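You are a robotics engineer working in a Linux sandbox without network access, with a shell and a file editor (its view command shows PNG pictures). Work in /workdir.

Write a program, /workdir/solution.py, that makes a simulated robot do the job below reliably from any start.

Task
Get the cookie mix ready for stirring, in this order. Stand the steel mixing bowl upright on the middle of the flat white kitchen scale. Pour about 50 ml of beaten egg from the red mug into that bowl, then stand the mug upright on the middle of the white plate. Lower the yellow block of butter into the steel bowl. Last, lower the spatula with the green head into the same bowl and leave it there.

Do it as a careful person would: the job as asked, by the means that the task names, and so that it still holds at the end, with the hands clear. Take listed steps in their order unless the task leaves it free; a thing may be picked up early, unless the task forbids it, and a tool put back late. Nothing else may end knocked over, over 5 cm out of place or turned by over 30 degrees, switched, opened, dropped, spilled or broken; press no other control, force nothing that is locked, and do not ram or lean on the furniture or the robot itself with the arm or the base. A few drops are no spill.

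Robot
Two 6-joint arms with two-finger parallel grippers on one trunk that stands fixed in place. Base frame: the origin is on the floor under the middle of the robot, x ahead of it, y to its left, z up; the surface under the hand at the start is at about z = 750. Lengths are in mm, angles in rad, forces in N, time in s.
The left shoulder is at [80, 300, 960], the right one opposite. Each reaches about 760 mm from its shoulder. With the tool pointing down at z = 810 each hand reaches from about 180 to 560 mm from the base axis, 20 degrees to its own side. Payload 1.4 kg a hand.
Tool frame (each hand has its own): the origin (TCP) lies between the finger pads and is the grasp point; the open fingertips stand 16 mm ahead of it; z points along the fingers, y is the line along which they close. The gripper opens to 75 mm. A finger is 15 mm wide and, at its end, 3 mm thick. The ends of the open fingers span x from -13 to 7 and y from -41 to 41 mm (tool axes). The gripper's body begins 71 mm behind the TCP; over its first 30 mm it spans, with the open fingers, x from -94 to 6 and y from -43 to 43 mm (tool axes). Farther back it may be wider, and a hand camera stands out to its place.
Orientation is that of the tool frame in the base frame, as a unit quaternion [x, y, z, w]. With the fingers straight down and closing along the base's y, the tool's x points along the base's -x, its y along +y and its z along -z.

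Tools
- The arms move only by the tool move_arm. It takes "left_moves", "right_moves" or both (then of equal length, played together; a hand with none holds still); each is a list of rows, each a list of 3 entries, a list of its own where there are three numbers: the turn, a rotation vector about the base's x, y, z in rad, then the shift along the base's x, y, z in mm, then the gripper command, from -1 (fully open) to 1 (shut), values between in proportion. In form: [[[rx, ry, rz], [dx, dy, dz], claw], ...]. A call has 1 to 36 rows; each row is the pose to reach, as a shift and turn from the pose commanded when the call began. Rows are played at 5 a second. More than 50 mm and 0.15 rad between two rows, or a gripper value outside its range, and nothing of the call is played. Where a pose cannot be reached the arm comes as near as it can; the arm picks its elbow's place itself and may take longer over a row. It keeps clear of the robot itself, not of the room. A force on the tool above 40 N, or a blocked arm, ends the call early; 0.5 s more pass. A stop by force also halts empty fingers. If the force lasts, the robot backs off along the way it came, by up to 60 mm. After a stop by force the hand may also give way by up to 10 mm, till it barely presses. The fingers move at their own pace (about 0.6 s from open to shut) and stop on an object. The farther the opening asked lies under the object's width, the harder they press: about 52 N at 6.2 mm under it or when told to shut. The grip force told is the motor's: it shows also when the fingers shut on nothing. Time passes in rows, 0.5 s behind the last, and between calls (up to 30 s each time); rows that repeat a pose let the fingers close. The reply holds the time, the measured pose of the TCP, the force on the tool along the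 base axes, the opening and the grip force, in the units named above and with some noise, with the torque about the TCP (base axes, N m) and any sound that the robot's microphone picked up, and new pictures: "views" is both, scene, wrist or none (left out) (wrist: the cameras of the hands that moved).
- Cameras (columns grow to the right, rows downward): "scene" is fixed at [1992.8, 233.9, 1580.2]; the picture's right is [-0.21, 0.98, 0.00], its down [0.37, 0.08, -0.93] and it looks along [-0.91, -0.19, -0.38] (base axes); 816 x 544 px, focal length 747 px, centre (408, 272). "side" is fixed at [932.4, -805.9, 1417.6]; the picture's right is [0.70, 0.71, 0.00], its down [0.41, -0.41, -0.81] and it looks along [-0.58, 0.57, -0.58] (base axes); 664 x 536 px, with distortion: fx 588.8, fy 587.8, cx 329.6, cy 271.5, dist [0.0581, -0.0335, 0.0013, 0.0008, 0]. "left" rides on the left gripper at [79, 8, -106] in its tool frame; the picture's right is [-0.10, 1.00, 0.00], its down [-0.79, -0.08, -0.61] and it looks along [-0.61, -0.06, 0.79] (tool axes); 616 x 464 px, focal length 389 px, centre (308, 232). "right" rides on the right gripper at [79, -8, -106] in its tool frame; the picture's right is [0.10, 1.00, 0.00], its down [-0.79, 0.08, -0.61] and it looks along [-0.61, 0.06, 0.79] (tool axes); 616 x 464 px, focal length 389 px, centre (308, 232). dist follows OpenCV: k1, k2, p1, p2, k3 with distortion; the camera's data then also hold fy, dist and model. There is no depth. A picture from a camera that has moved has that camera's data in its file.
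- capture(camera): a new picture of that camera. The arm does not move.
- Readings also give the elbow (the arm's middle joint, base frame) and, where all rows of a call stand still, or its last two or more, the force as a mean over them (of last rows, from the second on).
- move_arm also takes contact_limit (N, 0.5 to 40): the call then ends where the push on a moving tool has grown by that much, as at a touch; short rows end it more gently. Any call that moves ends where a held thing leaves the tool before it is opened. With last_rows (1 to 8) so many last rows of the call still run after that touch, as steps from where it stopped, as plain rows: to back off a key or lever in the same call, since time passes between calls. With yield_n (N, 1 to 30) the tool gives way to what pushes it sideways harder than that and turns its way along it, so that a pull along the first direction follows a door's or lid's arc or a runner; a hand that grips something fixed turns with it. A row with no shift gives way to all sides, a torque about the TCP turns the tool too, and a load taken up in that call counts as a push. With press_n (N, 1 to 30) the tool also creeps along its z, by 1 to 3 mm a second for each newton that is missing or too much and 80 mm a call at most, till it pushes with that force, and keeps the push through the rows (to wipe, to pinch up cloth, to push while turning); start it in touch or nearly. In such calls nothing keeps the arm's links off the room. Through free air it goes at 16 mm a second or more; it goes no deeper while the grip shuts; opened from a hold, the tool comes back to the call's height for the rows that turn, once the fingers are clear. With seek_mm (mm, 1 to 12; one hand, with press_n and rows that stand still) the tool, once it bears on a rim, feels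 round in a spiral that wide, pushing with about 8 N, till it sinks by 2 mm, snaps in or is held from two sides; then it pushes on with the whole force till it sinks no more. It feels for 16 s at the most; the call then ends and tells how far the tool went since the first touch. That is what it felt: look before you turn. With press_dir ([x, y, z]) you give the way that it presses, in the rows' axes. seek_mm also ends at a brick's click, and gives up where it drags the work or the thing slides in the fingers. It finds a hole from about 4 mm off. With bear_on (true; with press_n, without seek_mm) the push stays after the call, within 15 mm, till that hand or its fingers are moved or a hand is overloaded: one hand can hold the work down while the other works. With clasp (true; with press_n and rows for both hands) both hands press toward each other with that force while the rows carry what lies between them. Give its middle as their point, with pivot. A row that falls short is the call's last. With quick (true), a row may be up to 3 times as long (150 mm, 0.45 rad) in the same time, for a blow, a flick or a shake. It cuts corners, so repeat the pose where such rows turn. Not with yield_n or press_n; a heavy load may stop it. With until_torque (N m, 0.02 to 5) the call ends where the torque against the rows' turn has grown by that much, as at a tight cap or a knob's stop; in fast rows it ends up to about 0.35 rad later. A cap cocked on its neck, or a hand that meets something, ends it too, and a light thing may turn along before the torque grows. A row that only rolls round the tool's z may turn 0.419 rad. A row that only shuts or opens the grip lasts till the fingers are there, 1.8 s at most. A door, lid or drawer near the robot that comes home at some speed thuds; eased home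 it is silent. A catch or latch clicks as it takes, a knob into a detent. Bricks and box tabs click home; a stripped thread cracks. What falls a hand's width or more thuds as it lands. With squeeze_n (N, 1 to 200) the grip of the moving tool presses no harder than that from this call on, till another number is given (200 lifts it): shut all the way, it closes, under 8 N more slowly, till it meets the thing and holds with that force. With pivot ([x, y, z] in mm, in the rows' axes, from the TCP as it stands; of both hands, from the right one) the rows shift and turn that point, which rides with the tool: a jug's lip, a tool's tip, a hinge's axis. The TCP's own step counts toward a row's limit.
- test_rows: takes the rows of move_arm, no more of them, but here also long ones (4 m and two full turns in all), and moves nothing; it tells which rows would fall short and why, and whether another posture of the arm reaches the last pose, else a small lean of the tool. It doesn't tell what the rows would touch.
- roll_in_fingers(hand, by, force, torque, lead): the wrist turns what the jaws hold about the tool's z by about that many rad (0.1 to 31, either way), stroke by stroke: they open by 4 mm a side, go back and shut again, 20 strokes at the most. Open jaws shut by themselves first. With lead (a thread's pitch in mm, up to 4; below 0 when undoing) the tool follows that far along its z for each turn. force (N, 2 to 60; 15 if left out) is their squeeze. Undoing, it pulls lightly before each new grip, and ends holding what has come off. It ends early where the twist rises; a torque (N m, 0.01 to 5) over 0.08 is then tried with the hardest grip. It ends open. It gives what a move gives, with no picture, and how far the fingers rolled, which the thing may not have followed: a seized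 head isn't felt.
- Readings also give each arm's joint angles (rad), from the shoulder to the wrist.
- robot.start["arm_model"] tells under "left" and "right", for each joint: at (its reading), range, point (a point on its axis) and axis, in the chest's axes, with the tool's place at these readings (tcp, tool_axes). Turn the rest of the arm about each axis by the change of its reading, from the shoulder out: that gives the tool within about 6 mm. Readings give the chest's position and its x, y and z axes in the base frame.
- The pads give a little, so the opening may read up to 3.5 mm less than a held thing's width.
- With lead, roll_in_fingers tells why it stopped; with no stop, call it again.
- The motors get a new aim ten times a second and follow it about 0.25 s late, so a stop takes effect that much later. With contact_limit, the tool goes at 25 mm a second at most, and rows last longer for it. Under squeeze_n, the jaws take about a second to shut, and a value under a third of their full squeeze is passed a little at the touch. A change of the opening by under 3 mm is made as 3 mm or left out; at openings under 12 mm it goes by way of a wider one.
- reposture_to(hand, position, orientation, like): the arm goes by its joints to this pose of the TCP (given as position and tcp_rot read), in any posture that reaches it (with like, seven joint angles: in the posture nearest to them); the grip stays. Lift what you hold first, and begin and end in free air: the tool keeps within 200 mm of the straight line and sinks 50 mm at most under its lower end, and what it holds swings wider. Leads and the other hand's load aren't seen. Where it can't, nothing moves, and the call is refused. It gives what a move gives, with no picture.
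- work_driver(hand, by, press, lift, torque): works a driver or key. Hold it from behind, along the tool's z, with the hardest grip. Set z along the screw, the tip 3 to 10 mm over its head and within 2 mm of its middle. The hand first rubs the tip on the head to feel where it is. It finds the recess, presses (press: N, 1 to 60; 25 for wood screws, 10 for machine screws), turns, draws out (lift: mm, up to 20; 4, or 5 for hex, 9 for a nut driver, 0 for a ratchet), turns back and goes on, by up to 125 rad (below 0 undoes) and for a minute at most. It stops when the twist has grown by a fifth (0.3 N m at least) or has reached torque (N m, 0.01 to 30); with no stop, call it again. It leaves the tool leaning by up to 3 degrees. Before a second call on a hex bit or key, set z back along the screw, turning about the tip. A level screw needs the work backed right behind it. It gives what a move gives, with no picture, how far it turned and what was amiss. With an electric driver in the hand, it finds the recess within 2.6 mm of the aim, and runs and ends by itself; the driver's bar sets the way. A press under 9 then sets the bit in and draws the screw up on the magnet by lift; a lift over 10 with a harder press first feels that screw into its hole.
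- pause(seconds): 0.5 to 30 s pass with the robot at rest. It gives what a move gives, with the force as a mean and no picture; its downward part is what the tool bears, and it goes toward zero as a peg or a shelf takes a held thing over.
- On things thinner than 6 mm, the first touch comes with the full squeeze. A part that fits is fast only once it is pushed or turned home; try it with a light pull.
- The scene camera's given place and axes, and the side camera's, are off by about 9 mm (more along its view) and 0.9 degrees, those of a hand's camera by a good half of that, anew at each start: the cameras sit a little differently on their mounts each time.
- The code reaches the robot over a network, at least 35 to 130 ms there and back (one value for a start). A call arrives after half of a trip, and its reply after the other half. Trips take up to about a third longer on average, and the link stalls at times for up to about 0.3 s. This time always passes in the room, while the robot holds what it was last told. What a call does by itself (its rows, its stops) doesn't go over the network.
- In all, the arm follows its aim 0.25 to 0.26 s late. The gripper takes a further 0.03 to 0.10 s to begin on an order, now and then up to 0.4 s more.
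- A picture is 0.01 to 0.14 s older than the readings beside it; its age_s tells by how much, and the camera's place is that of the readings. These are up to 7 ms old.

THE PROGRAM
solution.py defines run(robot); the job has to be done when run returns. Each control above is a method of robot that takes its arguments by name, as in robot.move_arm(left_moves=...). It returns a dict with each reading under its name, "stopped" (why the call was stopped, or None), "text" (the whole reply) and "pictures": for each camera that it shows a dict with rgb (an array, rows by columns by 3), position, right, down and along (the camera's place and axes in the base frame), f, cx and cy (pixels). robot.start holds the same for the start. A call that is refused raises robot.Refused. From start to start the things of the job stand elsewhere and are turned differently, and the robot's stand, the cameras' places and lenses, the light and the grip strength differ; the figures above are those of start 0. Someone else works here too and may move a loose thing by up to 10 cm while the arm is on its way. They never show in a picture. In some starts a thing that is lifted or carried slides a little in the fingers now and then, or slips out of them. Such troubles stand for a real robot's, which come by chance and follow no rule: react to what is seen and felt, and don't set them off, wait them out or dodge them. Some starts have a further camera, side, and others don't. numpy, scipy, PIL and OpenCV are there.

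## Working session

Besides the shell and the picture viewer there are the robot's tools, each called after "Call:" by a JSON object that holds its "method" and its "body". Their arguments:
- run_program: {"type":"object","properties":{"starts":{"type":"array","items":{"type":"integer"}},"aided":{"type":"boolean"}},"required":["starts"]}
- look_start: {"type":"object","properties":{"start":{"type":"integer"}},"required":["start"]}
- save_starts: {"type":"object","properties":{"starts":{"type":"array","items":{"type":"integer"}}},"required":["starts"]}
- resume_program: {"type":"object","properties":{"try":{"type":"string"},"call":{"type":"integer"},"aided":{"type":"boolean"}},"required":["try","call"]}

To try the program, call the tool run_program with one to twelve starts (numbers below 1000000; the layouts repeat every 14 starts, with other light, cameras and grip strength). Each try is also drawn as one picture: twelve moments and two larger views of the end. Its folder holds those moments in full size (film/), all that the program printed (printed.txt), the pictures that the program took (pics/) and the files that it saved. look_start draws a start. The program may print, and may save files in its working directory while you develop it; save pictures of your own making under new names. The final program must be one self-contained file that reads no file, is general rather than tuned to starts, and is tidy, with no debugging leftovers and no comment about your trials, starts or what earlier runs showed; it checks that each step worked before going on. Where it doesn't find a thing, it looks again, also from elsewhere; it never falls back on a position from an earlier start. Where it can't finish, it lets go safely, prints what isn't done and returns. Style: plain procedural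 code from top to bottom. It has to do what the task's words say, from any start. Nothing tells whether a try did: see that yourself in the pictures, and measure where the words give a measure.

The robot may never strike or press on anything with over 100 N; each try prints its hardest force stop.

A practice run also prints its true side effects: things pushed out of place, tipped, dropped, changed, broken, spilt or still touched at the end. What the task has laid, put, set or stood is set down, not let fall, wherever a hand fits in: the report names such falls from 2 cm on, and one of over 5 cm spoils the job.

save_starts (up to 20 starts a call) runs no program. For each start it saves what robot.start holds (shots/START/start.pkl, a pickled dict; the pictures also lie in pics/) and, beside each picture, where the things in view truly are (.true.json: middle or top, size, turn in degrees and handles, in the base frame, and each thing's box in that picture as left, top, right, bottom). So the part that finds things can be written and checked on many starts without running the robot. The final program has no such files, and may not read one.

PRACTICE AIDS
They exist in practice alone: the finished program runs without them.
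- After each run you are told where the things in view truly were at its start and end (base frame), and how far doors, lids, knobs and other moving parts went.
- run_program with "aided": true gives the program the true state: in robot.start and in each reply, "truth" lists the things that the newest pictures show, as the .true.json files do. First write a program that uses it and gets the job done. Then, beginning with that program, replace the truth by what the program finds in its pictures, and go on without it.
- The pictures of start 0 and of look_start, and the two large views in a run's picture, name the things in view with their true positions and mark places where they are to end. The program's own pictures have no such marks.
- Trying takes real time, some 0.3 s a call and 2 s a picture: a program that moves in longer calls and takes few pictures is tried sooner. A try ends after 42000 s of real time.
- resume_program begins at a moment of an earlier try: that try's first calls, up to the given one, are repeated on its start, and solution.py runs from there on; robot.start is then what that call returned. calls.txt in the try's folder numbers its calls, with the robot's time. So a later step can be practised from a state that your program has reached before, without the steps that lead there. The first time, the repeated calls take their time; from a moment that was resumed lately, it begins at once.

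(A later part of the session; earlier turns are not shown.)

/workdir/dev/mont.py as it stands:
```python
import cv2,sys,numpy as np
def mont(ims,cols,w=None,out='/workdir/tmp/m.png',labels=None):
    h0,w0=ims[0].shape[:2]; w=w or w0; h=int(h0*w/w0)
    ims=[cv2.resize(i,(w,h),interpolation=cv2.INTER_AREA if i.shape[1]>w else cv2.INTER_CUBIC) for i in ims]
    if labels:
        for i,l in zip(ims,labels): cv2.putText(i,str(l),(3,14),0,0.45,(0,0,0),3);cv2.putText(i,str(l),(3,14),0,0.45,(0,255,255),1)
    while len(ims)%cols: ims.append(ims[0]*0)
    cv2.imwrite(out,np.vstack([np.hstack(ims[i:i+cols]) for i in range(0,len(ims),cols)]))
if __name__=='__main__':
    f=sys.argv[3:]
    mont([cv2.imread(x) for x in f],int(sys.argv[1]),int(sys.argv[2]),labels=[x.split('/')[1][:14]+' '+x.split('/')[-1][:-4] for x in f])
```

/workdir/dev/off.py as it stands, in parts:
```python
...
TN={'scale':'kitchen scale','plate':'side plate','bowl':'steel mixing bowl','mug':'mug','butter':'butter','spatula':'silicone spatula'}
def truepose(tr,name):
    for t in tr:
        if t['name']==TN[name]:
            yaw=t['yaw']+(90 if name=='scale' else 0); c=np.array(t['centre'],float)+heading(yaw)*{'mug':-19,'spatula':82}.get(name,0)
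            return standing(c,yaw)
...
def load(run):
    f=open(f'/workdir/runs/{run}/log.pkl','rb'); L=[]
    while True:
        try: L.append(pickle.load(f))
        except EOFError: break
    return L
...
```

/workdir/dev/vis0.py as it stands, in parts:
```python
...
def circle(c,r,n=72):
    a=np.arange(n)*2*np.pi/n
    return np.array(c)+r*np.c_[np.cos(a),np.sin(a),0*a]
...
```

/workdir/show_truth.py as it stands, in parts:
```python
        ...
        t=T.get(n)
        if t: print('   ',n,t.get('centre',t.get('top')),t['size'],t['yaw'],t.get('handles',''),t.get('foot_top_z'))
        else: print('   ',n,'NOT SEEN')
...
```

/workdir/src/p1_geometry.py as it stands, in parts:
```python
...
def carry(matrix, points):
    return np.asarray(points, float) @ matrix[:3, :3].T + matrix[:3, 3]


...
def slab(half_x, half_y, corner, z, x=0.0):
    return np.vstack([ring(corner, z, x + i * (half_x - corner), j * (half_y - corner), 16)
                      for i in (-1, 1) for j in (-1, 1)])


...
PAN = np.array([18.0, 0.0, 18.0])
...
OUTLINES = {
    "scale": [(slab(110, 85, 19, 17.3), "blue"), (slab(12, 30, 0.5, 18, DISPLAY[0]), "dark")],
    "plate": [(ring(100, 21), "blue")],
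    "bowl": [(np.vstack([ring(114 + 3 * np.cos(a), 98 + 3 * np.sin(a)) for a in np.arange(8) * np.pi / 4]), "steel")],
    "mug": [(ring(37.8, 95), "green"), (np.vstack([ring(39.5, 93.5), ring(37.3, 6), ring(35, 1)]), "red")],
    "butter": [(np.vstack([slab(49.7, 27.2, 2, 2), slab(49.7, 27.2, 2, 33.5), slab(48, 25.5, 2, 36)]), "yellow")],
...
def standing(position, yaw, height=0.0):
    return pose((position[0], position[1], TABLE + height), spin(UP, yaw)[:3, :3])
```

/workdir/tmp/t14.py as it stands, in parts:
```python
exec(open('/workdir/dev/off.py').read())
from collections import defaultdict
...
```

View /workdir/tmp/m.png

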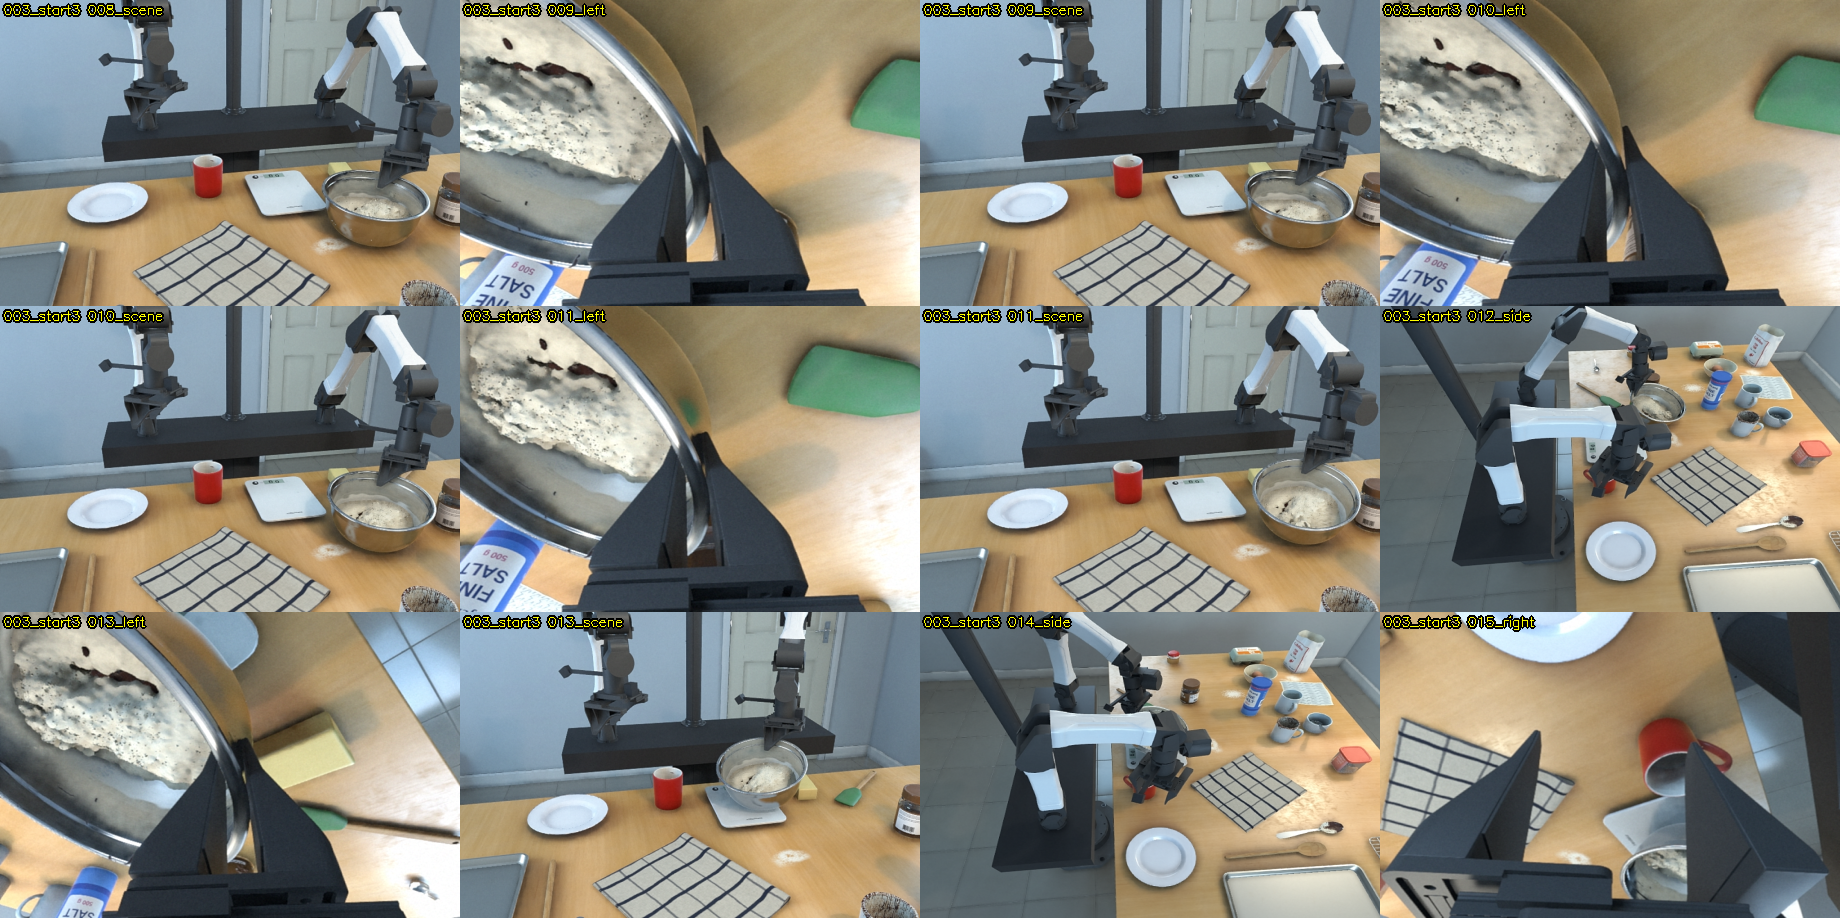

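```bash
cd /workdir; cat show_truth.py; cat > tmp/t15.py <<'E'
exec(open('/workdir/dev/off.py').read())
import json
ims=[]
for s in range(14):
    T={}
    for q in [s]+[k for k in range(100,120) if k%14==s]:
        for f in glob.glob(f'/workdir/shots/{q}/**/*.true.json',recursive=True):
            d=json.load(open(f)); d=d if isinstance(d,list) else d.get('things',d)
            for t in d: T.setdefault(t['name'],t)
    im=np.full((500,700,3),255,np.uint8); P=lambda p:np.int32(np.c_[350-np.atleast_2d(p)[:,1]/2,480-np.atleast_2d(p)[:,0]/2])
    for n,t in T.items():
        k=[a for a,b in TN.items() if b==n]
        if k:
            W=truepose([t],k[0]); cv2.polylines(im,[cv2.convexHull(P(carry(W,OUTLINES[k[0]][0][0])))],True,(0,0,200),1)
            if k[0]=='spatula': cv2.polylines(im,[P(carry(W,[(-54,0,0),(-215,0,0)]))],False,(0,120,0),6)
            if k[0]=='mug': cv2.polylines(im,[P(carry(W,[(39,0,0),(77,0,0)]))],False,(0,0,200),5)
            if k[0]=='scale': cv2.circle(im,tuple(P(carry(W,PAN))[0]),58,(200,100,0),1)
        else:
            c=np.array(t['centre']); z=t['foot_top_z'][1]-750; sz=t['size']
            W=standing(c,t['yaw']); cv2.polylines(im,[cv2.convexHull(P(carry(W,slab(sz[0]/2,sz[1]/2,2,0))))],True,(120,120,120),1); cv2.putText(im,f'{n[:6]} {z:.0f}',tuple(P(c)[0]-(20,0)),0,0.35,(0,0,0))
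    cv2.line(im,(150,405),(550,405),(0,0,0)); ims.append(im[30:450])
mont(ims,4,480,labels=list(range(14)))
E
python3 tmp/t15.py
```

```text
import json,glob,pickle,sys
import numpy as np
for s in map(int,sys.argv[1:]):
    st=pickle.load(open(f'shots/{s}/start.pkl','rb'))
    T={}
    for f in glob.glob(f'shots/{s}/pics/*.true.json'):
        for t in json.load(open(f))['things']: T[t['name']]=t
    print('==',s,list(st['pictures']),st['left_position'],st['right_position'],st['chest position'],st['chest axes'][0],'scene',st['pictures']['scene']['position'],st['pictures']['scene']['f'],st['pictures']['scene']['rgb'].shape, st['pictures']['left']['f'])
    for n in ['steel mixing bowl','kitchen scale','kitchen scale pan','mug','side plate','butter','silicone spatula']:
        t=T.get(n)
        if t: print('   ',n,t.get('centre',t.get('top')),t['size'],t['yaw'],t.get('handles',''),t.get('foot_top_z'))
        else: print('   ',n,'NOT SEEN')
    print('    others:',[(n,t['centre'][:2]) for n,t in T.items() if n not in ['steel mixing bowl','kitchen scale','kitchen scale pan','mug','side plate','butter','silicone spatula'] and 'lid' not in n])Traceback (most recent call last):
  File "/workdir/tmp/t15.py", line 19, in <module>
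    c=np.array(t['centre']); z=t['foot_top_z'][1]-750; sz=t['size']
               ~^^^^^^^^^^
KeyError: 'centre'
```

View /workdir/tmp/m.png

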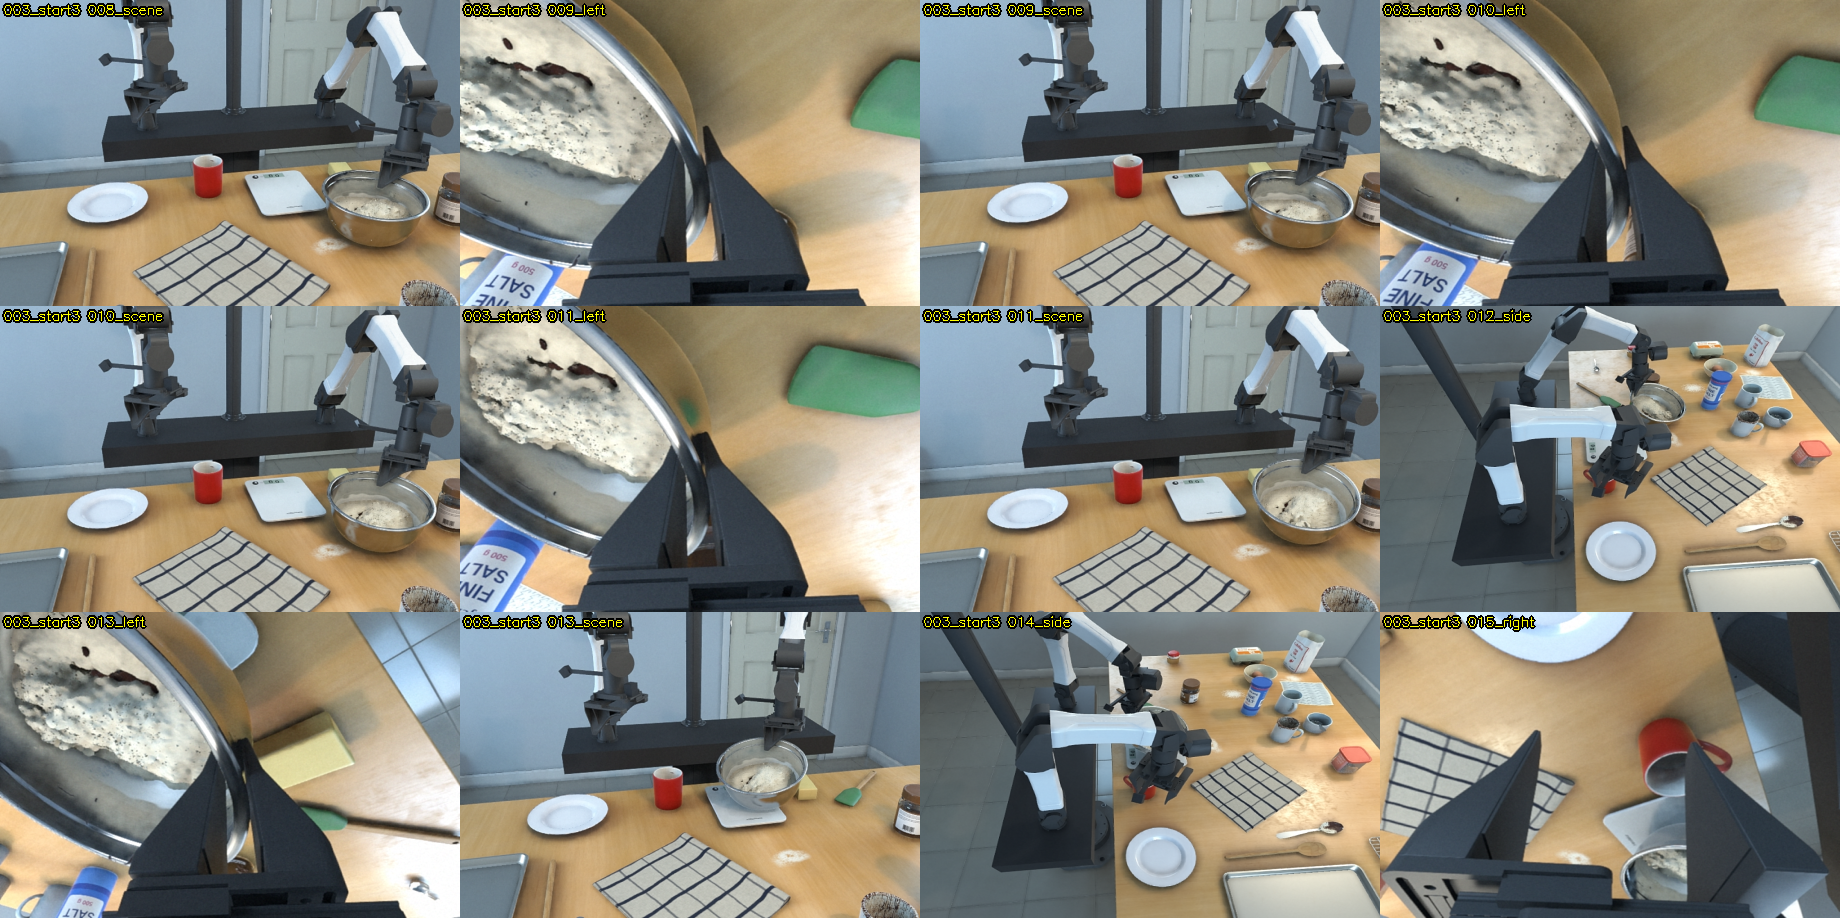

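```bash
cd /workdir; sed -i "s/            for t in d: T.setdefault(t\['name'\],t)/            for t in d:\n                if 'centre' in t: T.setdefault(t['name'],t)/" tmp/t15.py; python3 tmp/t15.py; cat start0/pics/000_scene.json | head -c 600; grep -h -A8 'scale pan' shots/0/pics/000_scene.true.json | head -c 700
```

```text
{"position": [1992.8, 233.9, 1580.2], "right": [-0.2061, 0.9785, 0.0], "down": [0.3673, 0.0774, -0.9269], "along": [-0.907, -0.191, -0.3753], "f": 747.3, "cx": 408.0, "cy": 272.0, "age_s": 0.073}{"time_s": 0.0, "things": [{"name": "steel mixing bowl", "centre": [570.0, 150.0, 801.0], "size": [234.0, 234.0, 101.0], "yaw": -90.0, "tilt": 0, "foot_top_z": [750.0, 851.0], "box": [446, 323, 557, 405]}, {"name": "kitchen scale pan", "top": [398.0, 0.0, 768.0], "size": [146.0, 140.0], "yaw": -90.0}, {"name": "mug", "centre": [392.0, -173.0, 797.0], "size": [116.0, 78.0, 95.0], "yaw": -120.0, "tilt": 0, "foot_top_z": [750.0, 845.0], "handles": [[366.0, -219.0, 805.0]], "box": [355, 298, 395, 347]}, {"name": "side plate", "centre": [351.0, -496.0, 761.0], "size": [200.0, 200.0, 22.0], "yaw": 72.0, "tilt": 0, "foot_top_z": [750.0, 772.0], "box": [215, 298, 294, 331]}, {"name": "butter", "centTraceback (most recent call last):
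  File "/workdir/tmp/t15.py", line 20, in <module>
    c=np.array(t['centre']); z=t['foot_top_z'][1]-750; sz=t['size']
                               ~^^^^^^^^^^^^^^
KeyError: 'foot_top_z'
```

View /workdir/tmp/m.png

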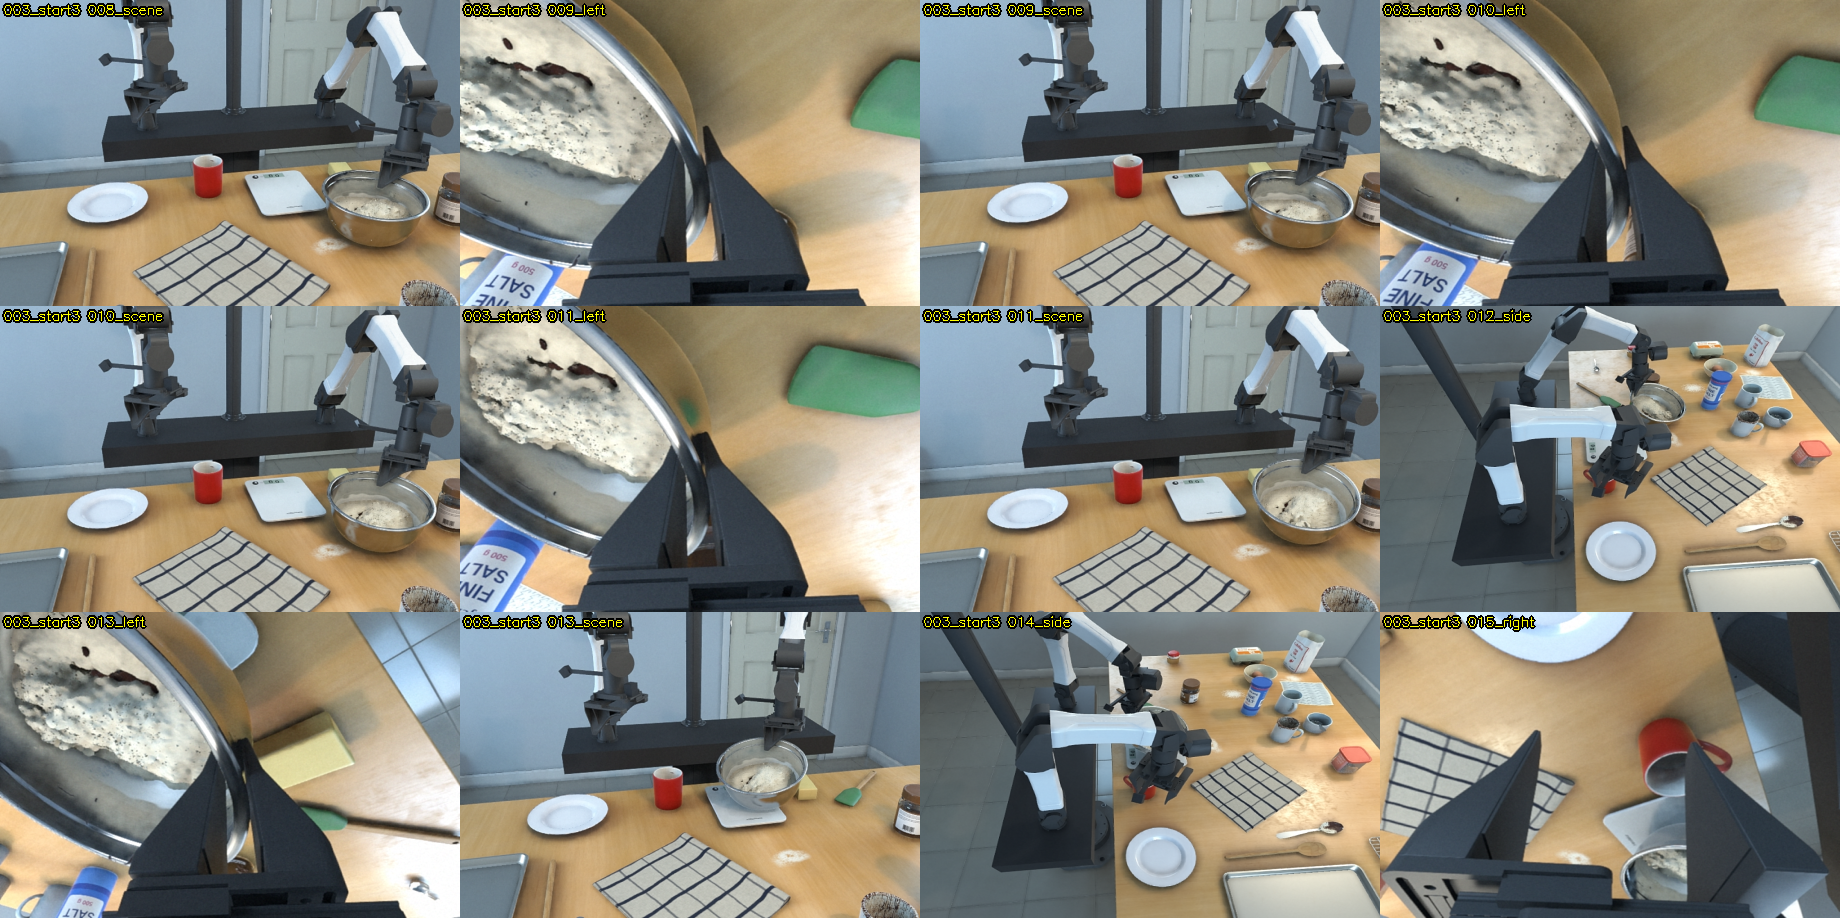

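```bash
cd /workdir; sed -i "s/if 'centre' in t:/if 'centre' in t and 'foot_top_z' in t:/" tmp/t15.py; python3 tmp/t15.py && echo ok
```

```text
ok
```

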